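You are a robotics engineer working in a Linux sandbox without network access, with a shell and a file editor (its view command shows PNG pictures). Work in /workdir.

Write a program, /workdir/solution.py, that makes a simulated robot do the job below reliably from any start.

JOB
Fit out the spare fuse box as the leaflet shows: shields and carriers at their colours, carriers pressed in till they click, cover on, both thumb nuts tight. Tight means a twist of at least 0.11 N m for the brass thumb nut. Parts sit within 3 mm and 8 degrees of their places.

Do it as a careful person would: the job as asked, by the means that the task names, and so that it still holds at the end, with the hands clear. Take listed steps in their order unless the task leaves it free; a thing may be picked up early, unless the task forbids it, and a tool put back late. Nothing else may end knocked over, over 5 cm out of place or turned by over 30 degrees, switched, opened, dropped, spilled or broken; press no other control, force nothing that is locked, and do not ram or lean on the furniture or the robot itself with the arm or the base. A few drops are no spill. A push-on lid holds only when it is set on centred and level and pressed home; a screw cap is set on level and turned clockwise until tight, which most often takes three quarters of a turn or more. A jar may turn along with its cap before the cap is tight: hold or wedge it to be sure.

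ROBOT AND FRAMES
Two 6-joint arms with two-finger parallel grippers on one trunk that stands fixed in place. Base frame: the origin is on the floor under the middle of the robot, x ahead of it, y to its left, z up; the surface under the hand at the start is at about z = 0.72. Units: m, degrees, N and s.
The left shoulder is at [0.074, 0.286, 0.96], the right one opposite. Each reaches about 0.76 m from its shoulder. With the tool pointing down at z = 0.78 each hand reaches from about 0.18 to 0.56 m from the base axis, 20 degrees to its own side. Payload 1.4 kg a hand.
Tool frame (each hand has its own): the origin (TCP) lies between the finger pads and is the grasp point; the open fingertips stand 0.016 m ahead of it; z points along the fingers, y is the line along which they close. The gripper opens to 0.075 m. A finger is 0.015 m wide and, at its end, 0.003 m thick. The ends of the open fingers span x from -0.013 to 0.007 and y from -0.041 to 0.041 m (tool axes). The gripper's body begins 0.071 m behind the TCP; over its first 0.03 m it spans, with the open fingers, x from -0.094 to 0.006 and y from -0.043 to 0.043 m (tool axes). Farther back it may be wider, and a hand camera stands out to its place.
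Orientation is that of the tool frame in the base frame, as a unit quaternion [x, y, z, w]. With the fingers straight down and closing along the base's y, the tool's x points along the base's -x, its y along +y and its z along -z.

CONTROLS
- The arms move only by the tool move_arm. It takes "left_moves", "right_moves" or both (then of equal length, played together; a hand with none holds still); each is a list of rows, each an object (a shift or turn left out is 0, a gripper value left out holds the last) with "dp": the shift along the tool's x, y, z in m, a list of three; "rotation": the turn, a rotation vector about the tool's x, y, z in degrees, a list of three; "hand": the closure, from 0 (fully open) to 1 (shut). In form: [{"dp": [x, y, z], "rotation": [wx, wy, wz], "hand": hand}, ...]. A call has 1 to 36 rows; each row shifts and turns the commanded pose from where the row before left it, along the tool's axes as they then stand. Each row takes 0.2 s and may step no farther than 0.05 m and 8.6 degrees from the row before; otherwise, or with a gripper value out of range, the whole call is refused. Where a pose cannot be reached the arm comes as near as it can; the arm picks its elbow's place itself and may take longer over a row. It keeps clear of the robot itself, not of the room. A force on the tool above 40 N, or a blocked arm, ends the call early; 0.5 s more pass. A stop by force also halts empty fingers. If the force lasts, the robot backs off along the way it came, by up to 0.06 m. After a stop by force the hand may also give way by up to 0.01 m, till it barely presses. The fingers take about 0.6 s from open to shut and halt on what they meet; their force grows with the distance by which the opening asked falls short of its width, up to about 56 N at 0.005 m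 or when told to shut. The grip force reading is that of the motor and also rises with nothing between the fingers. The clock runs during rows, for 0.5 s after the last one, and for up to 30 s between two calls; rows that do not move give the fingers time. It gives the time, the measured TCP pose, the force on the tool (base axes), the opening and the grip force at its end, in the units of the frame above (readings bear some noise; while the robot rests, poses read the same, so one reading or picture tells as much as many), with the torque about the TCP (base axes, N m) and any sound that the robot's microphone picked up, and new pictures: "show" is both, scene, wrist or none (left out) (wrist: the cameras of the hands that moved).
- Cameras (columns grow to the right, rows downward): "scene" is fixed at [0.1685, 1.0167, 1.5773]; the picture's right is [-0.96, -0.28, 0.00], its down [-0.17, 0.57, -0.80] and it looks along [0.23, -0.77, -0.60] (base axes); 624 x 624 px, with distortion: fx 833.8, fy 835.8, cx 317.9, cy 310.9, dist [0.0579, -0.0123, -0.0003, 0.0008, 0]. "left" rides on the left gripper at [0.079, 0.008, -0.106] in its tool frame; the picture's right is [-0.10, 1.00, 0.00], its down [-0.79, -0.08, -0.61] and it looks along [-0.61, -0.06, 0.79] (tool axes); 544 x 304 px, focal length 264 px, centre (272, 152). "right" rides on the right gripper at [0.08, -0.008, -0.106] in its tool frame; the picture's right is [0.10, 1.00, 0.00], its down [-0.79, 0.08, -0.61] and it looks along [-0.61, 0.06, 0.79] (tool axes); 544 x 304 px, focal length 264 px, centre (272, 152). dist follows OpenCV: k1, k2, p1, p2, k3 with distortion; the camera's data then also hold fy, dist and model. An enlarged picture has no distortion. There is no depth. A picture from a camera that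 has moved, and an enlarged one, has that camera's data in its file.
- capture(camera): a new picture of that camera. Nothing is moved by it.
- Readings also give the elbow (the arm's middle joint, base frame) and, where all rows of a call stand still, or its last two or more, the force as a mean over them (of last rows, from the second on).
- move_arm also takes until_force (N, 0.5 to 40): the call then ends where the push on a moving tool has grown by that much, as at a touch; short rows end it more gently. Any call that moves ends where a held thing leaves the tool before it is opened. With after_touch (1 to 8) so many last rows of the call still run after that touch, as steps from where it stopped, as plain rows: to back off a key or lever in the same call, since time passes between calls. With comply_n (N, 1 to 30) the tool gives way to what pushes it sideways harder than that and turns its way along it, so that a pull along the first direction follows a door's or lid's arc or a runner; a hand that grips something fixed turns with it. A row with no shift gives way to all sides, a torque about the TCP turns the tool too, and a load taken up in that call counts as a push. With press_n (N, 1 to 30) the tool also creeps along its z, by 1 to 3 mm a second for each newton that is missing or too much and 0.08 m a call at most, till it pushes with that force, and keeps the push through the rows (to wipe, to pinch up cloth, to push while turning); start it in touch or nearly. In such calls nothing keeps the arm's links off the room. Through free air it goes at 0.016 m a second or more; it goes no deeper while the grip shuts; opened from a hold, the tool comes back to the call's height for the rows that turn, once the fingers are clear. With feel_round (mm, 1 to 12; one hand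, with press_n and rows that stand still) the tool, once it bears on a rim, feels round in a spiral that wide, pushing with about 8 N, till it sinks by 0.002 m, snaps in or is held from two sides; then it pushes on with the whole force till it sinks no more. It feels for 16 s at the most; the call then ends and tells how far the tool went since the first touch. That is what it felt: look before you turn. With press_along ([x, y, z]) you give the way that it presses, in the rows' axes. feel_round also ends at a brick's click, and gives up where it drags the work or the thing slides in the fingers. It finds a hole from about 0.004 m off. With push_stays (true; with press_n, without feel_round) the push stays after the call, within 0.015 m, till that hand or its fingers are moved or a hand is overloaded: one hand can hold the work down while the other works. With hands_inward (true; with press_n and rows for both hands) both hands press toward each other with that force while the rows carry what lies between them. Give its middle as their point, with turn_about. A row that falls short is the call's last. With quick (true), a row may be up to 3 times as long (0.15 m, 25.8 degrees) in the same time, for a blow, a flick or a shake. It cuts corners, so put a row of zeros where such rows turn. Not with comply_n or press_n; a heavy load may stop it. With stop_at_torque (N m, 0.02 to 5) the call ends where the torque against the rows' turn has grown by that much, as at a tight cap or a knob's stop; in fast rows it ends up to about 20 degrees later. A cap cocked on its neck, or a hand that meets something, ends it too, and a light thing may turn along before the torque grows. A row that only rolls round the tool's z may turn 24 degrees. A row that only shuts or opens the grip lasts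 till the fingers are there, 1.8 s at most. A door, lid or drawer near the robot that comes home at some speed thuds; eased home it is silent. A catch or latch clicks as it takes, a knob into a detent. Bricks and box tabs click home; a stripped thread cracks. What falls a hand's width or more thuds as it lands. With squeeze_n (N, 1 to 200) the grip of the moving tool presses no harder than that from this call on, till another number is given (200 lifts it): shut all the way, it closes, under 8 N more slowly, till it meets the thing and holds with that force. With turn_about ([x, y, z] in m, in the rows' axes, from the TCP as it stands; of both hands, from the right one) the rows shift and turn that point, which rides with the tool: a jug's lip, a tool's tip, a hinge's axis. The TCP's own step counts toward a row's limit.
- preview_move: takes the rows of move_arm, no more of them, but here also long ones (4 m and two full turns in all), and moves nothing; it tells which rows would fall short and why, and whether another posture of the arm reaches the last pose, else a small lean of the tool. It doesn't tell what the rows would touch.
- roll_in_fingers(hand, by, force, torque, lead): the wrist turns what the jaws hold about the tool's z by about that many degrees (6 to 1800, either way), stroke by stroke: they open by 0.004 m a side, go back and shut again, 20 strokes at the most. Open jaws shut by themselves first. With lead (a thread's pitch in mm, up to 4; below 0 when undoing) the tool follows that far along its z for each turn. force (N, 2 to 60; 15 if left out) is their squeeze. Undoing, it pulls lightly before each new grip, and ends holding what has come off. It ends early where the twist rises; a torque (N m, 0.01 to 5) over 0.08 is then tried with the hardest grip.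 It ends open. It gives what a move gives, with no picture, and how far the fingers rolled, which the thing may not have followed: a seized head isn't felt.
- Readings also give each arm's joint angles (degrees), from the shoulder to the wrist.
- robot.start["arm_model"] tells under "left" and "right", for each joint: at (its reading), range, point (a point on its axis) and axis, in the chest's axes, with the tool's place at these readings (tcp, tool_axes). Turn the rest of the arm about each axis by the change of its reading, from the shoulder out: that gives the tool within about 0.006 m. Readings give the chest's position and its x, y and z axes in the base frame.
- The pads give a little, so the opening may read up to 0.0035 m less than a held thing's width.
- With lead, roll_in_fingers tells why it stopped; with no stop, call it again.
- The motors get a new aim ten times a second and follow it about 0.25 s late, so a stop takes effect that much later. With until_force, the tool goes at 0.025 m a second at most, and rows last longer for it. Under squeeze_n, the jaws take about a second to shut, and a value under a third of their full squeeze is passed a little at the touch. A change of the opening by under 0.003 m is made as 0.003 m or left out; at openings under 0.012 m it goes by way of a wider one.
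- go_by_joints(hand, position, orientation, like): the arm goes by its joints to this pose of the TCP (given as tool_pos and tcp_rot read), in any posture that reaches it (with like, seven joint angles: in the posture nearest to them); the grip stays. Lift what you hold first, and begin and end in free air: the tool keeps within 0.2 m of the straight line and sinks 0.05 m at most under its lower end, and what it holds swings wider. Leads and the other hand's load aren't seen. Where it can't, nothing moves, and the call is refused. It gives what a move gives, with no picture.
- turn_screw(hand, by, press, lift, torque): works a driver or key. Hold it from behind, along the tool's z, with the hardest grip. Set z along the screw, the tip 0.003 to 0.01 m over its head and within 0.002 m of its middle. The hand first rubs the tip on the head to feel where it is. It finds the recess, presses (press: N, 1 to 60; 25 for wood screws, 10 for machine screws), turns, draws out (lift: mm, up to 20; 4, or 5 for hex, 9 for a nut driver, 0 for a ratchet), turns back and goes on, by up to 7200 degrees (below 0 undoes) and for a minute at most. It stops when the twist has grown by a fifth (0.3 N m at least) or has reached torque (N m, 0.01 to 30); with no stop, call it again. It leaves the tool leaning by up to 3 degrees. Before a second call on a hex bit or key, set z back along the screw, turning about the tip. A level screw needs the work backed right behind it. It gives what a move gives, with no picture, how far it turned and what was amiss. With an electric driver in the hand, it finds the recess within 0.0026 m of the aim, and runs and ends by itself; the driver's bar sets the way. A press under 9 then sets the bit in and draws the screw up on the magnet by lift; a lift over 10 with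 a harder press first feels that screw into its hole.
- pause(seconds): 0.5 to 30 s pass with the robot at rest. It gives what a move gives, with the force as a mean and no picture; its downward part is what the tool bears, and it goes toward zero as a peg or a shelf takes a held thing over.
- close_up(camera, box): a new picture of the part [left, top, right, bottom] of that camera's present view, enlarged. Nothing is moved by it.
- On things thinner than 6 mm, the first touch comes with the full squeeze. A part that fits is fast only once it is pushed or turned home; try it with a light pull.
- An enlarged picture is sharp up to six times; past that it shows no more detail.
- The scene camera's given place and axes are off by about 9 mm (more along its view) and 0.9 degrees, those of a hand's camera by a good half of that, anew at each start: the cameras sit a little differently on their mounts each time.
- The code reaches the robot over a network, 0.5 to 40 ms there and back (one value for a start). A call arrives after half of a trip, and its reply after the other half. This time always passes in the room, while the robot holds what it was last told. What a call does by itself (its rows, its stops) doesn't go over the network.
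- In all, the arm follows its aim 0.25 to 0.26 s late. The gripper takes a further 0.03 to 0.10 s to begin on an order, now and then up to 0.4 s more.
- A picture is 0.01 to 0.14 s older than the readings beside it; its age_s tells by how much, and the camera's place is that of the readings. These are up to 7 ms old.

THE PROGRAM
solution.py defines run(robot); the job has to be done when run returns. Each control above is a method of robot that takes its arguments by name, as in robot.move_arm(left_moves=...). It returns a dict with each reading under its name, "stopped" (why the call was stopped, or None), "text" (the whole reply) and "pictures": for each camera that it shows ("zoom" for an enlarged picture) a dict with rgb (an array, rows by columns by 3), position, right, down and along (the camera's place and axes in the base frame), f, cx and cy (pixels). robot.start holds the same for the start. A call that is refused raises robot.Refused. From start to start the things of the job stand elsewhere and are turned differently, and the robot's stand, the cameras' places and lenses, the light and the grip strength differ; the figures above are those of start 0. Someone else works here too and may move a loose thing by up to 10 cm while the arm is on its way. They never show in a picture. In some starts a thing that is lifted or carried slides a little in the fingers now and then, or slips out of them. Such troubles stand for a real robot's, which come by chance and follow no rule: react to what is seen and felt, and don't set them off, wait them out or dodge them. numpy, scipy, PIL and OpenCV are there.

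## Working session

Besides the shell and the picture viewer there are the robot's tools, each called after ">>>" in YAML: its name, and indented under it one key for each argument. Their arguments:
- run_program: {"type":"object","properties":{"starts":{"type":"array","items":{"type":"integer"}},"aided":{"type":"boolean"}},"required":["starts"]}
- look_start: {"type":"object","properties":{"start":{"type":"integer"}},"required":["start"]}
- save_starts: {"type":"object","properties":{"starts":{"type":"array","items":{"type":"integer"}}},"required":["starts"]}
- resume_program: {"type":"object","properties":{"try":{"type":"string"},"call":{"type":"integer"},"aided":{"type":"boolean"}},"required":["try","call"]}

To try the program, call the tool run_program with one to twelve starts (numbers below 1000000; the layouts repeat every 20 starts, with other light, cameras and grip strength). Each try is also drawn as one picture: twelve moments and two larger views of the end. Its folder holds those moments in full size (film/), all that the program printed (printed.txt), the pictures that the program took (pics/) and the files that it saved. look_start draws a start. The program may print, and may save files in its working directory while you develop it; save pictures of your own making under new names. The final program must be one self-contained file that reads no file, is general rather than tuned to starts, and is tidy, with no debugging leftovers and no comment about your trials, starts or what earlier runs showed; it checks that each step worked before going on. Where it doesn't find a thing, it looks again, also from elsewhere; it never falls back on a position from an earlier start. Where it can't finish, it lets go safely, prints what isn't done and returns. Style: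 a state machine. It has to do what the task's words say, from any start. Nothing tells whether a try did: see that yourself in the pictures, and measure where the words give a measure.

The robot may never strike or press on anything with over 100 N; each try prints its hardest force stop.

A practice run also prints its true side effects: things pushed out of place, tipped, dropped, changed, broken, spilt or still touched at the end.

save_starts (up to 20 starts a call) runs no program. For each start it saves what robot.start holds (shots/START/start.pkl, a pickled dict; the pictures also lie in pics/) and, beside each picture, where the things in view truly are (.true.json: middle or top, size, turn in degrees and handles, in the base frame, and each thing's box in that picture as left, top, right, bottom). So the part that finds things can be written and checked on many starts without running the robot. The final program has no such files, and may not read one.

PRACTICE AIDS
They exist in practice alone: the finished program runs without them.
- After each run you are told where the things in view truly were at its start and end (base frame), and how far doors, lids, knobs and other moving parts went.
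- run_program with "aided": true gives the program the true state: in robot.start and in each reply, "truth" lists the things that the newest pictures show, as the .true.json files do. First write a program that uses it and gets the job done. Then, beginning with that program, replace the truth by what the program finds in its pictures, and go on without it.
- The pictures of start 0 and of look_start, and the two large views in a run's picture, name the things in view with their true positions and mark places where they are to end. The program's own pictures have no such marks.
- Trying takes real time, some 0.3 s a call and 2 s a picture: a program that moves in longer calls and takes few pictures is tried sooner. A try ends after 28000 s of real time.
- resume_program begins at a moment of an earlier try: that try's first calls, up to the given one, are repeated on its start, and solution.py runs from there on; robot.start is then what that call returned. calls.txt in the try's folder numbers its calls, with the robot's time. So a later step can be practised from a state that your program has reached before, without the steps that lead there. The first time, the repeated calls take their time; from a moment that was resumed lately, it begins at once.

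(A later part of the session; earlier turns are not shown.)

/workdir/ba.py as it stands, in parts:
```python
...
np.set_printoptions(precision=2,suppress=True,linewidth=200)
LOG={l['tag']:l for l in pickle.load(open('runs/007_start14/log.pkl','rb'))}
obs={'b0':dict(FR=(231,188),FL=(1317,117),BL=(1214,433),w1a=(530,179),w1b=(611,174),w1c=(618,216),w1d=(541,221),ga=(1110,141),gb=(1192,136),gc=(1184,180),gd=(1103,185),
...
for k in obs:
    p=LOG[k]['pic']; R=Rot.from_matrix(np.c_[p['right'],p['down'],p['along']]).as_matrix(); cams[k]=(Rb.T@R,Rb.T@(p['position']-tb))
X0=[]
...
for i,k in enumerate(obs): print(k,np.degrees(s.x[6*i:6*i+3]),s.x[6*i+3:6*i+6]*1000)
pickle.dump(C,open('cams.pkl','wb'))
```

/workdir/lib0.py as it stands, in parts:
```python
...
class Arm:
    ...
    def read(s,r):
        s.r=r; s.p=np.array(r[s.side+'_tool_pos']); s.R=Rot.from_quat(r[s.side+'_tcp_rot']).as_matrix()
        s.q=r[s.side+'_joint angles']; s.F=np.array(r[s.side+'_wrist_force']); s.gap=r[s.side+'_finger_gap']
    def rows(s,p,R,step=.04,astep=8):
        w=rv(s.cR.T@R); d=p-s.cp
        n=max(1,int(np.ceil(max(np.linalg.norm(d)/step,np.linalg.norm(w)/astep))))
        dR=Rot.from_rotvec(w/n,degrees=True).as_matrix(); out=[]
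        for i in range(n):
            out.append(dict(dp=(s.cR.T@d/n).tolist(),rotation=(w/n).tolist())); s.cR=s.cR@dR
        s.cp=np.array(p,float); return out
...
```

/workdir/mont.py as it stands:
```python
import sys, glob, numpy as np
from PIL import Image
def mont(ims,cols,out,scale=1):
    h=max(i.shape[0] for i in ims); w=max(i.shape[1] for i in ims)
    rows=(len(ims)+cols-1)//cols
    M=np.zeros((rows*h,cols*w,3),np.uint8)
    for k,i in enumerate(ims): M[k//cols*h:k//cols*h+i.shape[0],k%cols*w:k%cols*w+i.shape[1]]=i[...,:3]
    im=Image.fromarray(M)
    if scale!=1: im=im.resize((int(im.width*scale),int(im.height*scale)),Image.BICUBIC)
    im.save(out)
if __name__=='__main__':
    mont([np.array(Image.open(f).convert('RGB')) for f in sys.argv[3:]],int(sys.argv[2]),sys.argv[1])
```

View /workdir/v/a.png

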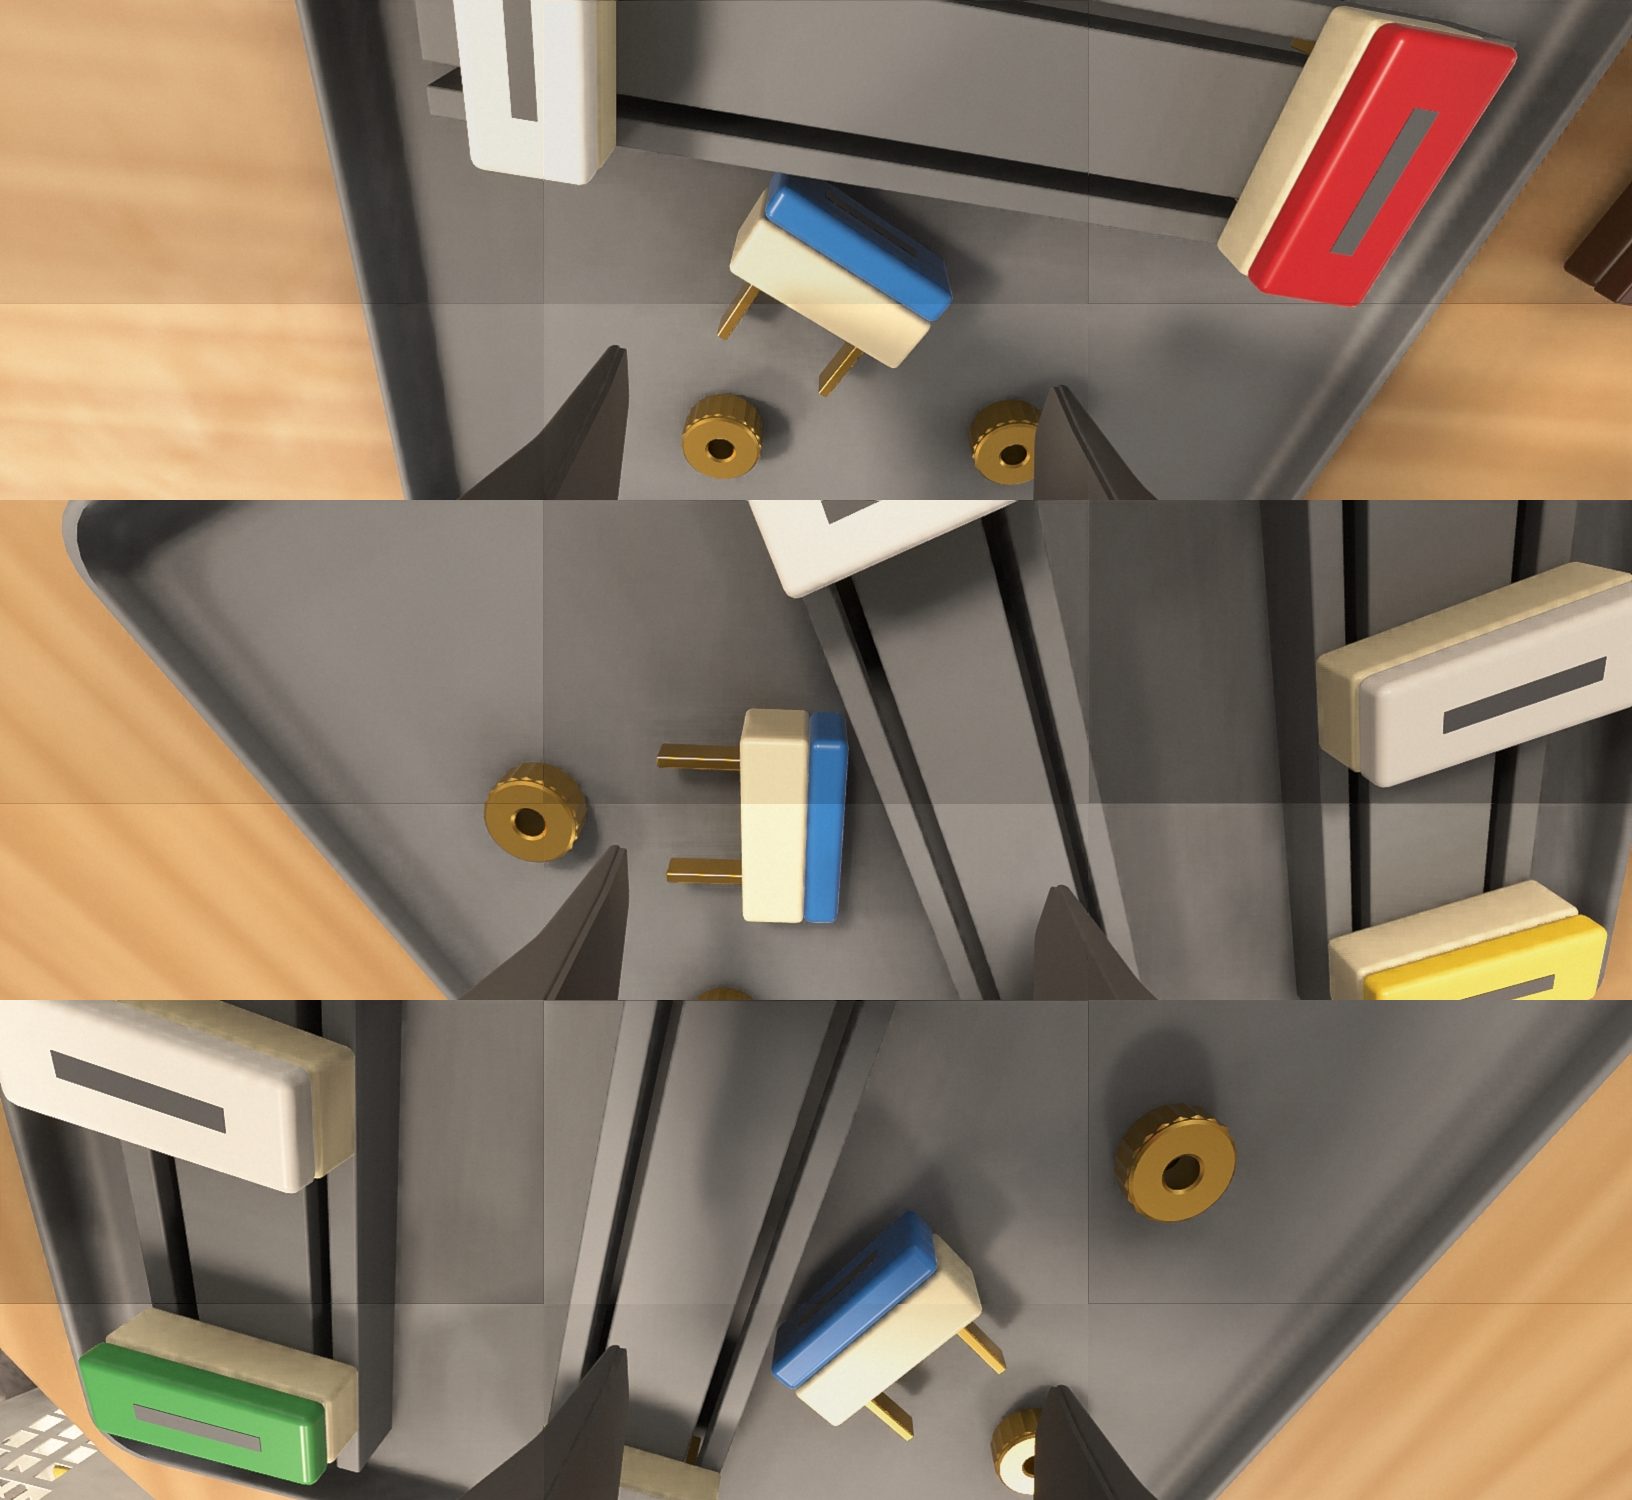

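View /workdir/v/b.png

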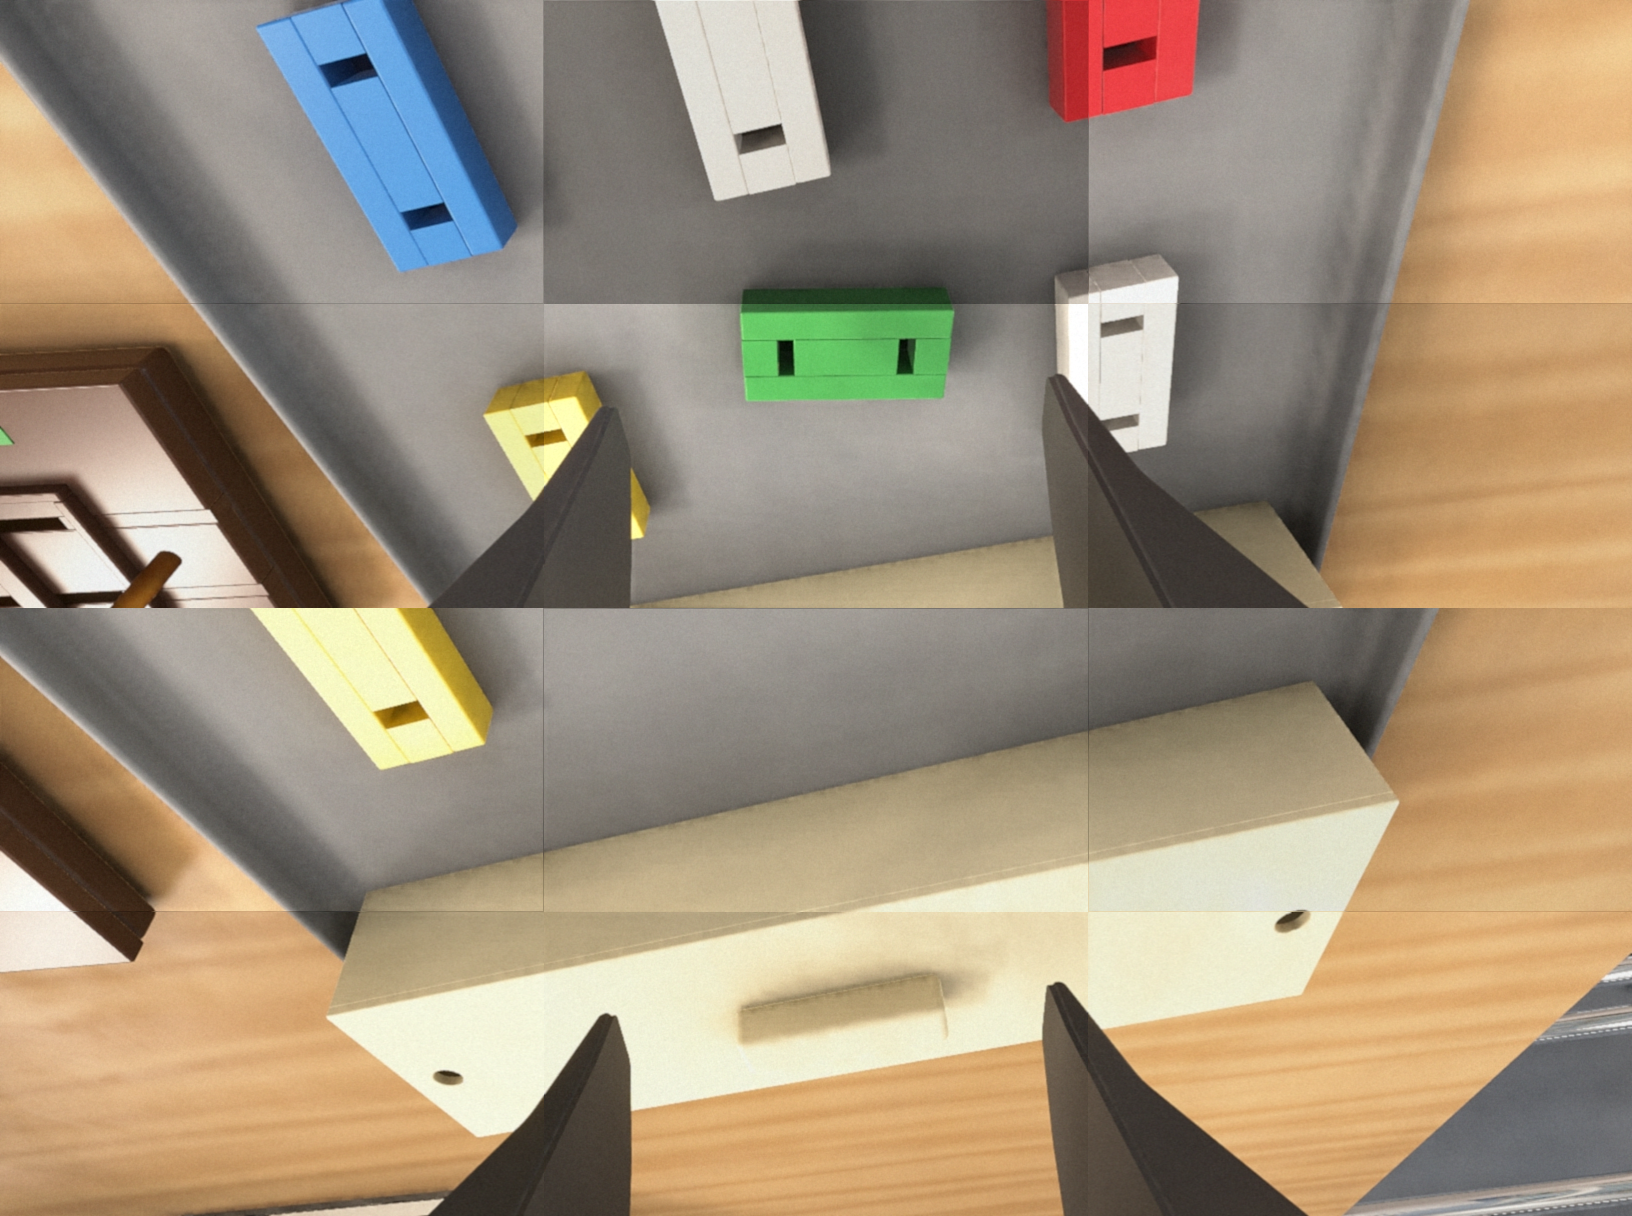

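```bash
mkdir -p /workdir/src; cd /workdir; cat > src/a_geom.py <<'E'
import cv2
import numpy as np
from scipy.spatial.transform import Rotation

MM = 0.001
X, Y, Z = np.eye(3)


# ---------------------------------------------------------------- poses (4 x 4)

def rot(axis, degrees):
    return cv2.Rodrigues(np.asarray(axis, float) * np.radians(degrees))[0]


def rotvec(R):
    return Rotation.from_matrix(R).as_rotvec()


def pose(p=(0, 0, 0), R=None):
    T = np.eye(4)
    T[:3, 3] = p
    if R is not None:
        T[:3, :3] = R
    return T


def shift(x=0.0, y=0.0, z=0.0):
    return pose((x, y, z))


def turn(axis, degrees):
    return pose(R=rot(axis, degrees))


def inv(T):
    return pose(-T[:3, :3].T @ T[:3, 3], T[:3, :3].T)


def apply(T, P):
    return np.asarray(P) @ T[:3, :3].T + T[:3, 3]


def twist(d):
    """The pose for a small step: three shifts, then a rotation vector."""
    return pose(d[:3], cv2.Rodrigues(np.array(d[3:], float))[0])


def untwist(T):
    return np.r_[T[:3, 3], rotvec(T[:3, :3])]


def spread(mm, degrees):
    """Standard deviations of a twist."""
    return np.r_[np.ones(3) * mm * MM, np.radians(np.ones(3) * degrees)]


def yaw_of(T):
    return np.degrees(np.arctan2(T[1, 0] - T[0, 1], T[0, 0] + T[1, 1]))


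def tilt_of(T):
    return np.degrees(np.arccos(np.clip(T[2, 2], -1, 1)))


def flat(x, y, z, yaw):
    return pose((x, y, z), rot(Z, yaw))


def wrap(degrees, period=360):
    return (degrees + period / 2) % period - period / 2


def unit(v):
    return v / (np.linalg.norm(v, axis=-1, keepdims=True) + 1e-12)


def dots(a, b):
    return np.einsum('ij,ij->i', a, b)


E
cat > src/b_edges.py <<'E'
# ---------------------------------------------------------------- edge models

class Solid:
    """A convex body, normals . x <= offsets, that hides what lies behind it."""

    def __init__(self, normals, offsets):
        self.normals, self.offsets = np.array(normals, float), np.array(offsets, float)

    @staticmethod
    def box(lo, hi):
        return Solid(np.r_[np.eye(3), -np.eye(3)], np.r_[hi, np.negative(lo)])

    def moved(self, T, grow=0.0):
        normals = self.normals @ T[:3, :3].T
        return Solid(normals, self.offsets + normals @ T[:3, 3] + grow)

    def hides(self, eye, P):
        gap = self.offsets - self.normals @ eye
        rate = (P - eye) @ self.normals.T
        with np.errstate(divide='ignore', invalid='ignore'):
            at = gap / rate
        enter = np.where(rate < 0, at, 0).max(1)
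        leave = np.where(rate >= 0, at, 1).min(1)
        return np.maximum(enter, 0) < np.minimum(leave, 1)

    def depth(self, P):
        """How far points lie inside; below 0 outside."""
        return (self.offsets - P @ self.normals.T).min(-1)


class Shape:
    """A thing's edges as sample points, in its own frame. Lengths are given in mm.

    Each sample has a place, a direction, an outward side, the normals of the two faces that
    meet there, a rounding radius, and whether it is darker (-1) or brighter (1) outside.
    """

    def __init__(self, step):
        self.step, self.rows, self.tags, self.solids = step, [], [], []

    def line(self, a, b, out, face, other=None, radius=0, outline=False, sign=0, tag='',
             margin=0.6, step=None):
        a, b = np.array(a, float), np.array(b, float)
        length = np.linalg.norm(b - a)
        along, inner = (b - a) / length, max(length - 2 * margin, 0)
        n = max(1, round(inner / (step or self.step)))
        for s in (length - inner) / 2 + (np.arange(n) + 0.5) * inner / n:
            self.rows.append(np.r_[(a + s * along) * MM, along, out, face,
                                   face if other is None else other, radius * MM, outline, sign])
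            self.tags.append(tag)

    def patch(self, x0, x1, y0, y1, z, face=Z, **kw):
        """A rectangle drawn on a level face."""
        for x, out in ((x0, -X), (x1, X)):
            self.line((x, y0, z), (x, y1, z), out, face, **kw)
        for y, out in ((y0, -Y), (y1, Y)):
            self.line((x0, y, z), (x1, y, z), out, face, **kw)

    def ring(self, x, y, z, r, n, face=Z, wall=False, **kw):
        for a in (np.arange(n) + 0.5) * 2 * np.pi / n:
            out, along = np.array([np.cos(a), np.sin(a), 0]), np.array([-np.sin(a), np.cos(a), 0])
            p = np.array([x, y, z]) + r * out
            self.line(p - along / 9, p + along / 9, out + face * wall, face,
                      out if wall else face, **kw)

    def box(self, lo, hi, radius=0, outline=True, solid=True, without=(), **kw):
        """A box with rounded edges; `without` names faces whose edges are left out."""
        lo, hi = np.array(lo, float), np.array(hi, float)
        ends = {-1: lo + radius, 1: hi - radius}
        for k in range(3):
            i, j = (k + 1) % 3, (k + 2) % 3
            for si in (-1, 1):
                for sj in (-1, 1):
                    if (i, si) in without or (j, sj) in without:
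                        continue
                    a, b = ends[-1].copy(), ends[1].copy()
                    a[i] = b[i] = ends[si][i]
                    a[j] = b[j] = ends[sj][j]
                    f, g = si * np.eye(3)[i], sj * np.eye(3)[j]
                    self.line(a, b, f + g, f, g, radius, outline, **kw)
        if solid:
            inset = 0.3 + 0.35 * radius
            self.solids.append(Solid.box((lo + inset) * MM, (hi - inset) * MM))

    def rod(self, x, y, z0, z1, r, **kw):
        self.box((x - r, y - r, z0 - r), (x + r, y + r, z1 + r), r, solid=False,
                 without=((2, -1), (2, 1)), **kw)

    def done(self):
        a = np.array(self.rows)
        self.P, self.along, self.out, self.face, self.other = (a[:, k:k + 3] for k in range(0, 15, 3))
        self.radius, self.outline, self.sign = a[:, 15], a[:, 16] > 0, a[:, 17]
        self.tags = np.array(self.tags)
        return self

    def seen_from(self, eye, hiders=()):
        """The samples that show from this place, and where on their roundings they lie."""
        ray = unit(eye - self.P)
        a, b = dots(ray, self.face), dots(ray, self.other)
        shows = np.maximum(a, b) > 0.03
        shows &= ~self.outline | (np.minimum(a, b) <= 0.03)
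        k = np.flatnonzero(shows)
        side = unit(np.cross(self.along[k], ray[k]))
        side *= np.where(dots(side, self.out[k]) < 0, -1, 1)[:, None]
        P = self.P[k] + side * self.radius[k, None]
        free = np.ones(len(k), bool)
        for solid in (*self.solids, *hiders):
            free &= ~solid.hides(eye, P)
        return k[free], P[free], side[free]


E
cat > src/c_view.py <<'E'
# ---------------------------------------------------------------- pictures

class View:
    """A hand camera's picture. Things in it are placed in the camera's frame."""

    def __init__(self, picture):
        self.rgb = np.ascontiguousarray(picture['rgb'])
        self.f, self.cx, self.cy = picture['f'], picture['cx'] - 0.5, picture['cy'] - 0.5
        self.height, self.width = self.rgb.shape[:2]
        self.blurs = {}

    def blurred(self, sigma):
        if sigma not in self.blurs:
            self.blurs[sigma] = cv2.GaussianBlur(self.rgb.astype(np.float32), (0, 0), sigma)
        return self.blurs[sigma]

    def project(self, C):
        return C[..., :2] / np.maximum(C[..., 2:], 1e-3) * self.f + (self.cx, self.cy)

    def rays(self, uv):
        uv = np.asarray(uv, float)
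        return np.concatenate([(uv - (self.cx, self.cy)) / self.f, np.ones(uv.shape[:-1] + (1,))], -1)

    def inside(self, uv, margin=2):
        return ((uv >= margin) & (uv <= (self.width - 1 - margin, self.height - 1 - margin))).all(-1)

    def colours(self, uv, sigma=0.6):
        m = uv.reshape(-1, uv.shape[-2], 2).astype(np.float32)
        got = cv2.remap(self.blurred(sigma), m[..., 0], m[..., 1], cv2.INTER_LINEAR,
                        borderMode=cv2.BORDER_REPLICATE)
        return got.reshape(uv.shape[:-1] + (3,))


class Trace:
    """A shape's edges as one picture would show them with the shape at pose T."""

    def __init__(self, view, shape, T, hiders=(), tags=None):
        back = inv(T)
        k, P, side = shape.seen_from(back[:3, 3], [s.moved(back) for s in hiders])
        C = apply(T, P)
        uv = view.project(C)
        along = view.project(apply(T, P + 1e-4 * shape.along[k])) - uv
        keep = view.inside(uv) & (C[:, 2] > 0.02)
        keep &= np.linalg.norm(along, axis=1) * C[:, 2] / view.f > 2e-5
        if tags is not None:
            keep &= np.isin(shape.tags[k], tags)
        self.view, self.k, self.uv, self.along = view, k[keep], uv[keep], unit(along[keep])
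        P, C, side = P[keep], C[keep], side[keep]
        normal = self.along[:, ::-1] * (1, -1)
        outward = view.project(apply(T, P + 1e-4 * side)) - self.uv
        self.normal = normal * np.where(dots(normal, outward) < 0, -1, 1)[:, None]
        self.sign, self.tags = shape.sign[self.k], shape.tags[self.k]
        self.scale = view.f / C[:, 2]
        pull = np.c_[self.normal, -dots(self.normal, C[:, :2]) / C[:, 2]] * self.scale[:, None]
        pull = pull @ T[:3, :3]
        self.J = np.c_[pull, np.cross(P, pull)]

    def strength(self, step):
        """How much a colour step across the samples looks like their edge."""
        size = np.linalg.norm(step, axis=-1)
        sign = self.sign.reshape((-1,) + (1,) * (size.ndim - 1))
        return np.where(sign * step.sum(-1) < 0, 0.15 * size, size)

    def find_edges(self, reach):
        """Edge candidates within `reach` pixels of each sample: offsets and their merit."""
        d = np.arange(-reach - 1.5, reach + 1.51, 0.5)
        line = self.uv[:, None] + d[None, :, None] * self.normal[:, None]
        colour = sum(self.view.colours(line + t * self.along[:, None]) for t in (-1.5, 0, 1.5)) / 3
        s = self.strength(colour[:, 4:] - colour[:, :-4])
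        a, b, c = s[:, :-2], s[:, 1:-1], s[:, 2:]
        peak = (b > a) & (b >= c) & self.view.inside(line[:, 3:-3], 1)
        merit = np.where(peak, b * b / (b * b + 14 ** 2) * np.sqrt(b / (s.max(1, keepdims=True) + 1e-6)), 0)
        at = d[3:-3] + 0.25 * (a - c) / np.minimum(a - 2 * b + c, -1e-6)
        best = np.argsort(-merit, axis=1)[:, :4]
        self.offset = np.take_along_axis(np.where(peak, at, 0), best, 1)
        self.merit = np.take_along_axis(merit, best, 1)

    def match(self, step, sigma):
        """Each sample's likely edge offset after a pose step, and the trust in it."""
        miss = self.offset - (self.J @ step)[:, None]
        w = self.merit * np.exp(-0.5 * (miss / sigma) ** 2)
        total = w.sum(1)
        return (w * self.offset).sum(1) / (total + 1e-9), total / (total + 0.15)

    def best_shift(self, reach):
        """The shift of the whole trace, in pixels, under which it lies best on edges."""
        pitch = max(1.5, reach / 12)
        g = np.arange(-reach, reach + 0.1, pitch)
        grid = np.stack(np.meshgrid(g, g), -1).reshape(-1, 2)
        at = self.uv[:, None] + grid
        across = self.normal[:, None] * pitch
        blur = round(0.6 * pitch, 1)
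        s = self.strength(self.view.colours(at + across, blur) - self.view.colours(at - across, blur))
        score = (s / (s + 40)).mean(0) * (1 - 0.08 * (grid ** 2).sum(1) / reach ** 2)
        return grid[score.argmax()]


class Fit:
    """A shape's pose in the camera's frame, fitted to the edges in one or more pictures.

    `prior` holds the standard deviations of the guess along the shape's own axes; `reach` is
    how far the edges are looked for, and `search` how far the shape may lie aside, in mm.
    """

    def __init__(self, views, shape, guess, prior, hiders=(), reach=2.0, search=0.0, start=None,
                 tags=None):
        T = guess if start is None else start
        self.T, self.score, self.count, self.cov = T, 0.0, 0, np.diag(prior ** 2)
        self.traces = []
        trace = Trace(views[0], shape, T, hiders, tags)
        if search and len(trace.k) > 5:
            scale = np.median(trace.scale)
            aside = trace.best_shift(search * MM * scale) / scale
            T = pose(np.r_[aside, 0]) @ T
        for width in (reach, reach / 2, reach / 4, 0):
            traces = [Trace(v, shape, T, hiders, tags) for v in views]
            traces = [t for t in traces if len(t.k)]
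            if sum(len(t.k) for t in traces) < 6:
                return
            pixels = [max(width * MM * np.median(t.scale), 2.0) for t in traces]
            for t, px in zip(traces, pixels):
                t.find_edges(np.ceil(px + 1))
            step, off = np.zeros(6), untwist(inv(guess) @ T)
            for share in (0.5, 0.4, 0.3, 0.25):
                H, g = np.diag(prior ** -2.0), -off / prior ** 2
                for t, px in zip(traces, pixels):
                    sigma = max(px * share, 0.6)
                    offset, trust = t.match(step, sigma)
                    w = trust / (sigma ** 2 + 0.5)
                    H, g = H + (t.J.T * w) @ t.J, g + t.J.T @ (w * offset)
                step = np.linalg.solve(H, g)
            T = T @ twist(step)
        for t in traces:
            t.hit = t.match(step, 0.8)[1]
        hits = np.concatenate([t.hit for t in traces])
        self.T, self.cov, self.traces = T, np.linalg.inv(H), traces
        self.score, self.count = hits.mean(), len(hits)

    def share(self, *tags):
        """How well the edges with these tags were found, and how many of them show."""
        hits = np.concatenate([np.zeros(0)] + [t.hit[np.isin(t.tags, tags)] for t in self.traces])
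        return (hits.mean() if len(hits) else 0.0), len(hits)


E
cat > dev.py <<'E'
import glob, pickle, numpy as np, cv2
from mont import mont
np.set_printoptions(precision=2,suppress=True,linewidth=200)
def source(parts=None):
    return ''.join(open(f).read() for f in sorted(glob.glob('/workdir/src/*.py')) if parts is None or f.split('/')[-1][0] in parts)
def draw(view,items,k=1):
    im=cv2.resize(view.rgb,None,fx=k,fy=k,interpolation=cv2.INTER_CUBIC)
    for tr in items:
        hit=getattr(tr,'hit',np.ones(len(tr.k)))
        for p,h in zip(tr.uv,hit):
            q=((p+.5)*k-.5)*16
            cv2.circle(im,(int(q[0]),int(q[1])),16,(0,255,255) if h>.5 else (255,0,255),-1,cv2.LINE_AA,4)
    return im
E
cat > dims.py <<'E'
from dev import *
exec(source('abc'))
def cam(p): return pose(p['position'],Rotation.from_matrix(np.c_[p['right'],p['down'],p['along']]).as_matrix())
def fitdims(make,par,free,obs,rounds=(1.2,.8,.5,.3,.2,.2),hold=2e-3):
    """obs: list of [view,T]; joint fit of poses and dimensions"""
    par=dict(par); n=len(free)
    for width in rounds:
        sh=make(**par); H=np.zeros((n+6*len(obs),)*2); g=np.zeros(len(H)); rs=[]
        dP=[]
        for f in free:
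            for e in (1e-4,-1e-4):
                s2=make(**{**par,f:par[f]+e})
                if len(s2.P)==len(sh.P): break
            dP.append(((s2.P-sh.P)/e,(s2.radius-sh.radius)/e))
        for i,o in enumerate(obs):
            t=Trace(o[0],sh,o[1]); px=max(width*MM*np.median(t.scale),1.5); t.find_edges(np.ceil(px+1)); off,tr=t.match(np.zeros(6),max(px*.5,.7))
            J=np.zeros((len(t.k),len(H))); J[:,n+6*i:n+6*i+6]=t.J
            for j,(d,dr) in enumerate(dP): J[:,j]=dots(t.J[:,:3],d[t.k])+dr[t.k]*t.scale
            H+=(J.T*tr)@J; g+=J.T@(tr*off); rs.append((round(float(np.sqrt((tr*off**2).sum()/tr.sum())),2),round(float(tr.mean()),2)))
        H+=np.diag(np.r_[np.ones(n)*1.,np.tile(spread(10,4)**-2,len(obs))]); s=np.linalg.solve(H,g)
        for j,f in enumerate(free): par[f]+=s[j]
        for i,o in enumerate(obs): o[1]=o[1]@twist(s[n+6*i:n+6*i+6])
    sd=np.sqrt(np.diag(np.linalg.inv(H)))[:n]*.5
    print(rs); print(', '.join(f'{f}={par[f]:.2f}±{e:.2f}' for f,e in zip(free,sd)))
    return par
LOG={l['tag']:l for l in pickle.load(open('runs/007_start14/log.pkl','rb'))}
def base(pitch,lw,l0,l1,pw,pf,v0,v1,ph,fo,fi,fh,fe,fei,dw,b0,b1,be,sv,sr,sh,hh):
    s=Shape(2.5)
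    for k in range(6):
        v=(k-2.5)*pitch; s.patch(l0,l1,v-lw/2,v+lw/2,0,sign=-1,step=1.5)
    s.box((-pf,v0,-ph),(pw,v1,0),outline=False,without=((2,-1),))
    s.patch(-fo,fo,-fe,fe,fh); s.patch(-fi,fi,-fei,fei,fh)
    for k in range(5):
        v=(k-2)*pitch
        for sg in (-1,1): s.line((-fi,v+sg*dw/2,fh),(fi,v+sg*dw/2,fh),sg*Y,Z)
        s.solids.append(Solid.box(np.array([-fi,v-dw/2+.2,0])*MM,np.array([fi,v+dw/2-.2,fh-.2])*MM))
    s.patch(b0,b1,-be,be,0); s.patch(-b1,-b0,-be,be,0)
    for sg in (-1,1):
        s.rod(0,sg*sv,1,sh-9,sr)
        s.ring(0,sg*sv,sh,hh,12)
    return s.done()
if __name__=='__main__':
    C=pickle.load(open('cams.pkl','rb'))
    par=dict(pitch=32,lw=22,l0=-51.3,l1=-39.4,pw=54.6,pf=54.6,v0=-174.5,v1=123.5,ph=6,fo=26.8,fi=24.8,fh=4,fe=94.8,fei=92.8,dw=6.4,b0=11.2,b1=15,be=86,sv=106,sr=3,sh=50,hh=2.2)
    obs=[[View(LOG[k]['pic']),inv(pose(C[k][1]*.993,C[k][0]))@shift(0,.0257,0)] for k in C]
    T=inv(cam(LOG['b2']['pic']))@cam(LOG['b0']['pic'])@obs[0][1]; v=View(LOG['b2']['pic']); F=Fit([v],base(**par),T,spread(20,5),reach=3,search=20); obs.append([v,F.T])
    par=fitdims(base,par,[k for k in par if k!='pitch'],obs)
    mont([draw(o[0],Fit([o[0]],base(**par),o[1],spread(1,1),reach=.3).traces)[:608] for o in obs[1:3]],1,'v/a.png')
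    for o,k in zip(obs,['b0','b1','b3','b2']): W=cam(LOG[k]['pic'])@o[1]; print(k,W[:3,3]*1000,np.degrees(rotvec(W[:3,:3])))
E
python3 dims.py
```

```text
[(0.36, 0.78), (0.46, 0.75), (0.52, 0.7), (0.45, 0.77)]
lw=22.22±0.02, l0=-51.94±0.01, l1=-39.75±0.01, pw=54.72±0.02, pf=54.82±0.01, v0=-173.27±0.05, v1=124.49±0.03, ph=6.00±0.50, fo=27.45±0.01, fi=24.61±0.01, fh=3.80±0.01, fe=95.47±0.02, fei=92.52±0.02, dw=7.04±0.01, b0=11.91±0.01, b1=16.18±0.01, be=85.75±0.05, sv=105.98±0.02, sr=2.84±0.01, sh=49.82±0.03, hh=1.95±0.02
b0 [418.97 206.79 744.13] [-0.58  2.99 -2.47]
b1 [420.4  205.67 740.78] [-1.6   2.73 -3.09]
b3 [412.11 206.71 744.8 ] [-0.92  3.74 -2.51]
b2 [421.88 205.16 744.59] [-1.12  2.41 -2.39]
```

View /workdir/v/a.png

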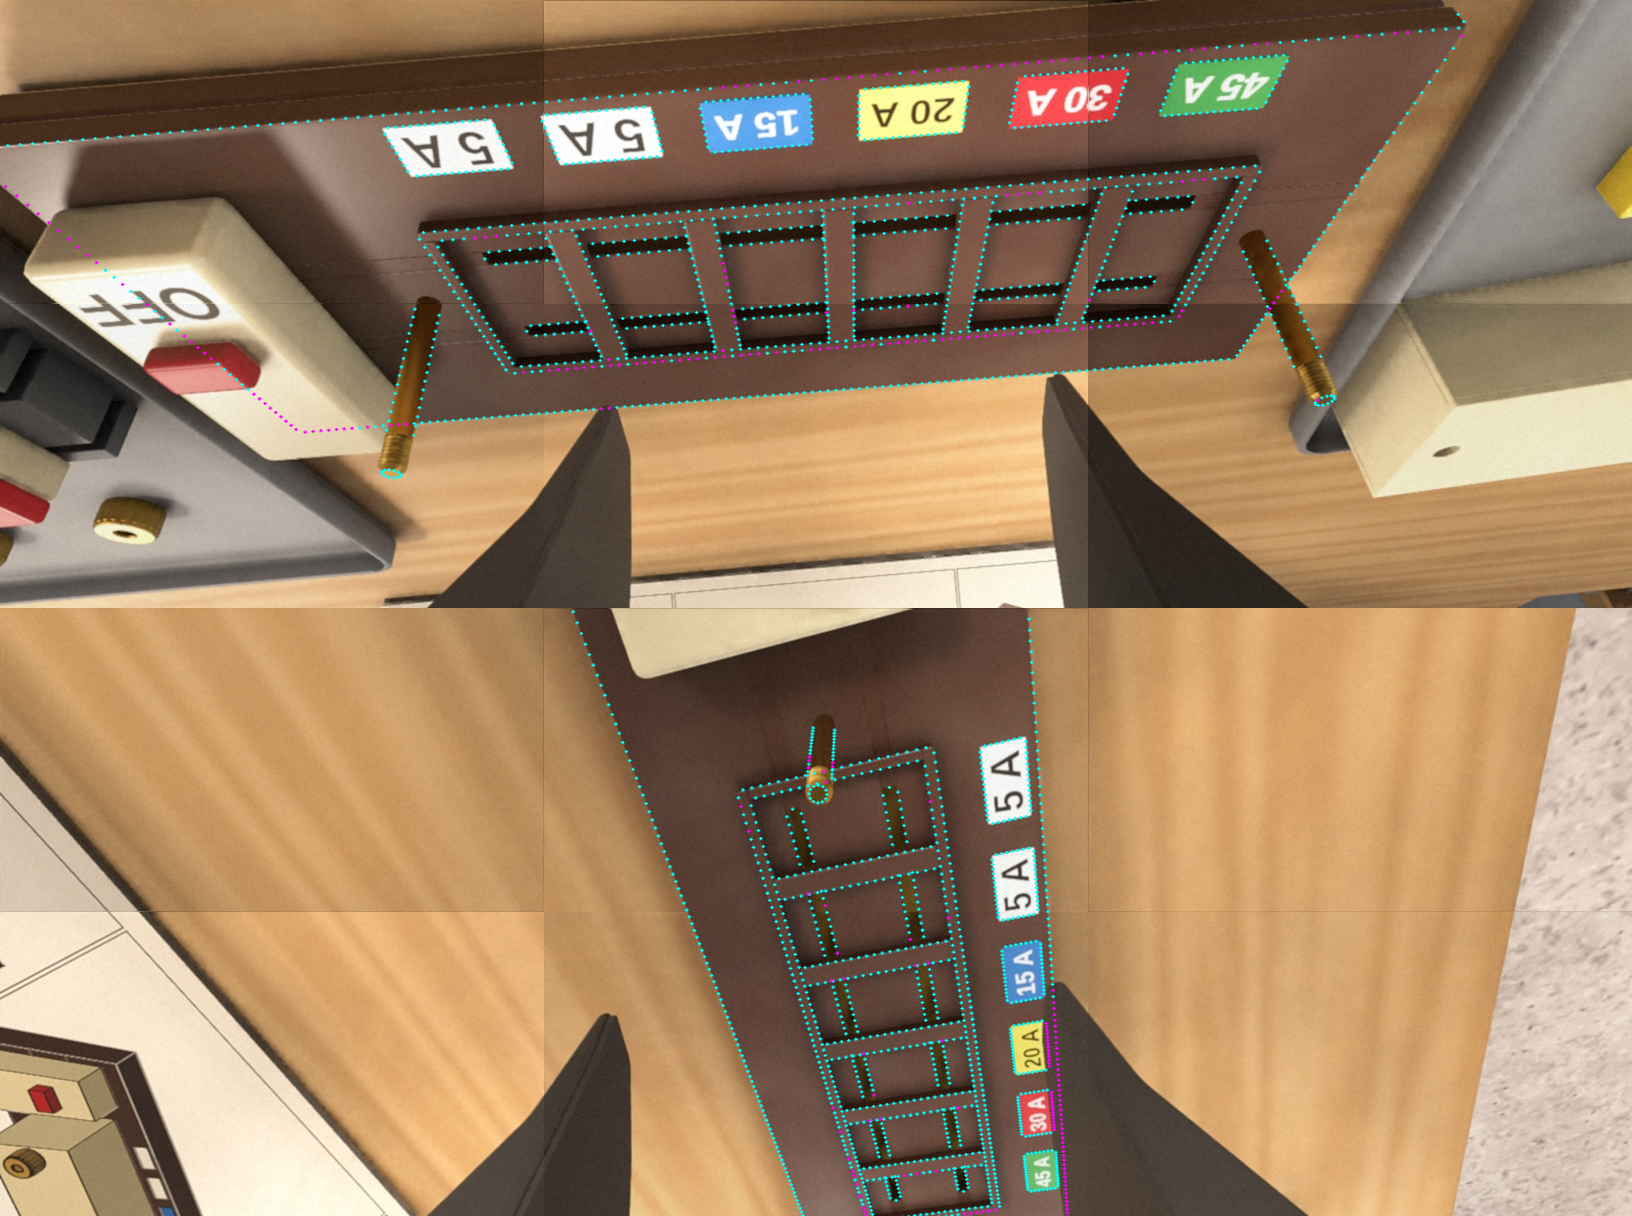

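```bash
cd /workdir; cat > dims2.py <<'E'
from dims import *
def pnp(view,P,uv):
    K=np.array([[view.f,0,view.cx],[0,view.f,view.cy],[0,0,1]])
    ok,r,t=cv2.solvePnP(np.array(P,float)*MM,np.array(uv,float),K,None,flags=cv2.SOLVEPNP_SQPNP)
    return pose(t.ravel(),cv2.Rodrigues(r)[0])
def shield(L,W,H,s0,s1,sw):
    s=Shape(1.5); s.box((-L,-W,0),(L,W,H),outline=False)
    s.patch(s0,s1,-sw,sw,H,step=1,margin=.3); s.patch(-s1,-s0,-sw,sw,H,step=1,margin=.3); return s.done()
v=View(LOG['s0']['pic'])
obs=[[v,pnp(v,[(-24,-12,12),(24,-12,12),(24,12,12),(-24,12,12),(-24,12,0)],[(745,401),(944,397),(953,310),(741,311),(744,290)])],
     [v,pnp(v,[(-24,-12,12),(24,-12,12),(24,12,12),(24,12,0)],[(257,29),(400,271),(502,249),(517,227)])]]
fitdims(shield,dict(L=24,W=12,H=12,s0=12,s1=16,sw=4.5),['W','H','s0','s1','sw'],obs)
ims=[draw(v,[Fit([v],shield(24,12,12,12,16,4.5),o[1],spread(1,1),reach=.3).traces[0] for o in obs])[:450]]
def cover(L,W,H,hv,hr,hl,hw,hh):
    s=Shape(3); s.box((-W,-L,0),(W,L,H),outline=False)
    for sg in (-1,1): s.ring(0,sg*hv,H,hr,16)
    s.box((-hw,-hl,H),(hw,hl,H+hh),outline=False,step=1.5,margin=2)
    return s.done()
v=View(LOG['s1']['pic'])
obs=[[v,pnp(v,[(-32,-117,39),(-32,117,39),(32,117,39),(32,-117,39),(-32,-117,0),(-32,117,0)],[(326,409),(1398,192),(1302,386),(477,529),(367,284),(1312,75)])]]
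p=fitdims(cover,dict(L=117,W=32,H=39,hv=106,hr=3.8,hl=22,hw=6,hh=14),['W','H','hv','hr','hl','hw','hh'],obs,rounds=(2,1.5,1,.5,.3,.3))
ims.append(draw(v,Fit([v],cover(**p),obs[0][1],spread(1,1),reach=.3).traces)[:560])
mont(ims,1,'v/a.png')
def carrier(L,W,H,h1,cl,cw,r,bl,bw,bx,bt,sl,sw):
    s=Shape(1.2); s.box((-L,-W,0),(L,W,h1),r); s.box((-cl,-cw,h1),(cl,cw,H),r)
    s.patch(-sl,sl,-sw,sw,H,step=1)
    for sg in (-1,1): s.box((sg*bx-bt,-bw,-bl),(sg*bx+bt,bw,0),outline=True,step=1,margin=.3,without=((2,1),))
    return s.done()
par=dict(L=22,W=10,H=22,h1=14,cl=22,cw=10,r=1.5,bl=18,bw=3.5,bx=14,bt=1,sl=13,sw=2)
obs=[];ims=[]
def add(tag,P,uv):
    v=View(LOG[tag]['pic']); T=pnp(v,P,uv); obs.append([v,T,tag])
add('c0',[(-13,-2,22),(-13,2,22),(13,2,22),(13,-2,22),(21,-9,1),(-21,-9,1)],[(1411,109),(1440,112),(1354,255),(1330,252),(1220,245),(1335,9)])
add('c2',[(-13,-2,22),(-13,2,22),(13,2,22),(13,-2,22),(21,9,1),(21,-9,1)],[(55,78),(50,49),(223,108),(226,133),(353,48),(353,162)])
add('c2',[(-13,-2,22),(-13,2,22),(13,2,22),(13,-2,22),(21,9,1),(-21,9,1)],[(134,418),(132,403),(260,438),(262,452),(356,367),(151,309)])
add('c1',[(21,-9,1),(21,9,1),(21,-9,21),(-21,-9,21),(-21,-9,1),(14,-3.5,-18),(-14,-3.5,-18)],[(742,238),(747,210),(846,243),(834,419),(745,419),(657,263),(668,378)])
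add('c0',[(21,-9,1),(-21,-9,1),(-21,-9,21),(21,-9,21),(14,-3.5,-18),(-14,-3.5,-18)],[(732,268),(895,366),(949,303),(779,190),(721,337),(823,393)])
add('c2',[(21,-9,1),(-21,-9,1),(-21,-9,21),(21,-9,21),(14,-3.5,-18),(-14,-3.5,-18)],[(836,424),(980,311),(921,248),(774,370),(909,438),(1002,371)])
par=fitdims(carrier,par,[k for k in par if k not in('L',)],obs,rounds=(2,1.5,1,.7,.5,.3,.3))
for o in obs:
    t=Fit([o[0]],carrier(**par),o[1],spread(1,1),reach=.3).traces[0]; c=t.uv.mean(0).astype(int); x0,y0=np.clip(c-180,0,[1632-360,600]); ims.append(draw(o[0],[t])[y0:y0+360,x0:x0+360])
mont(ims,3,'v/b.png',1.4)
def nut(R,H,r):
    s=Shape(1.2); s.ring(0,0,H,R,40); s.ring(0,0,H,r,20); s.rod(0,0,1,H-1,10); 
    for a in np.arange(40)*2*np.pi/40:
        o=np.array([np.cos(a),np.sin(a),0]); al=np.cross(Z,o); s.line(10*o-al/9,10*o+al/9,o-Z,o,-Z)
    return s.done()
E
python3 dims2.py
```

```text
[(0.38, 0.84), (0.3, 0.84)]
W=11.79±0.03, H=12.14±0.13, s0=12.12±0.02, s1=15.98±0.02, sw=4.75±0.03
[(0.3, 0.7)]
W=31.80±0.04, H=40.63±0.05, hv=106.01±0.05, hr=3.64±0.03, hl=23.53±0.04, hw=8.52±0.05, hh=14.73±0.04
[(0.54, 0.75), (0.43, 0.76), (0.48, 0.69), (0.72, 0.63), (0.66, 0.36), (0.69, 0.34)]
W=9.90±0.03, H=22.03±0.03, h1=13.79±0.03, cl=21.90±0.02, cw=9.71±0.02, r=1.37±0.06, bl=18.34±0.08, bw=3.78±0.05, bx=13.88±0.02, bt=0.65±0.02, sl=12.18±0.03, sw=2.06±0.01
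```

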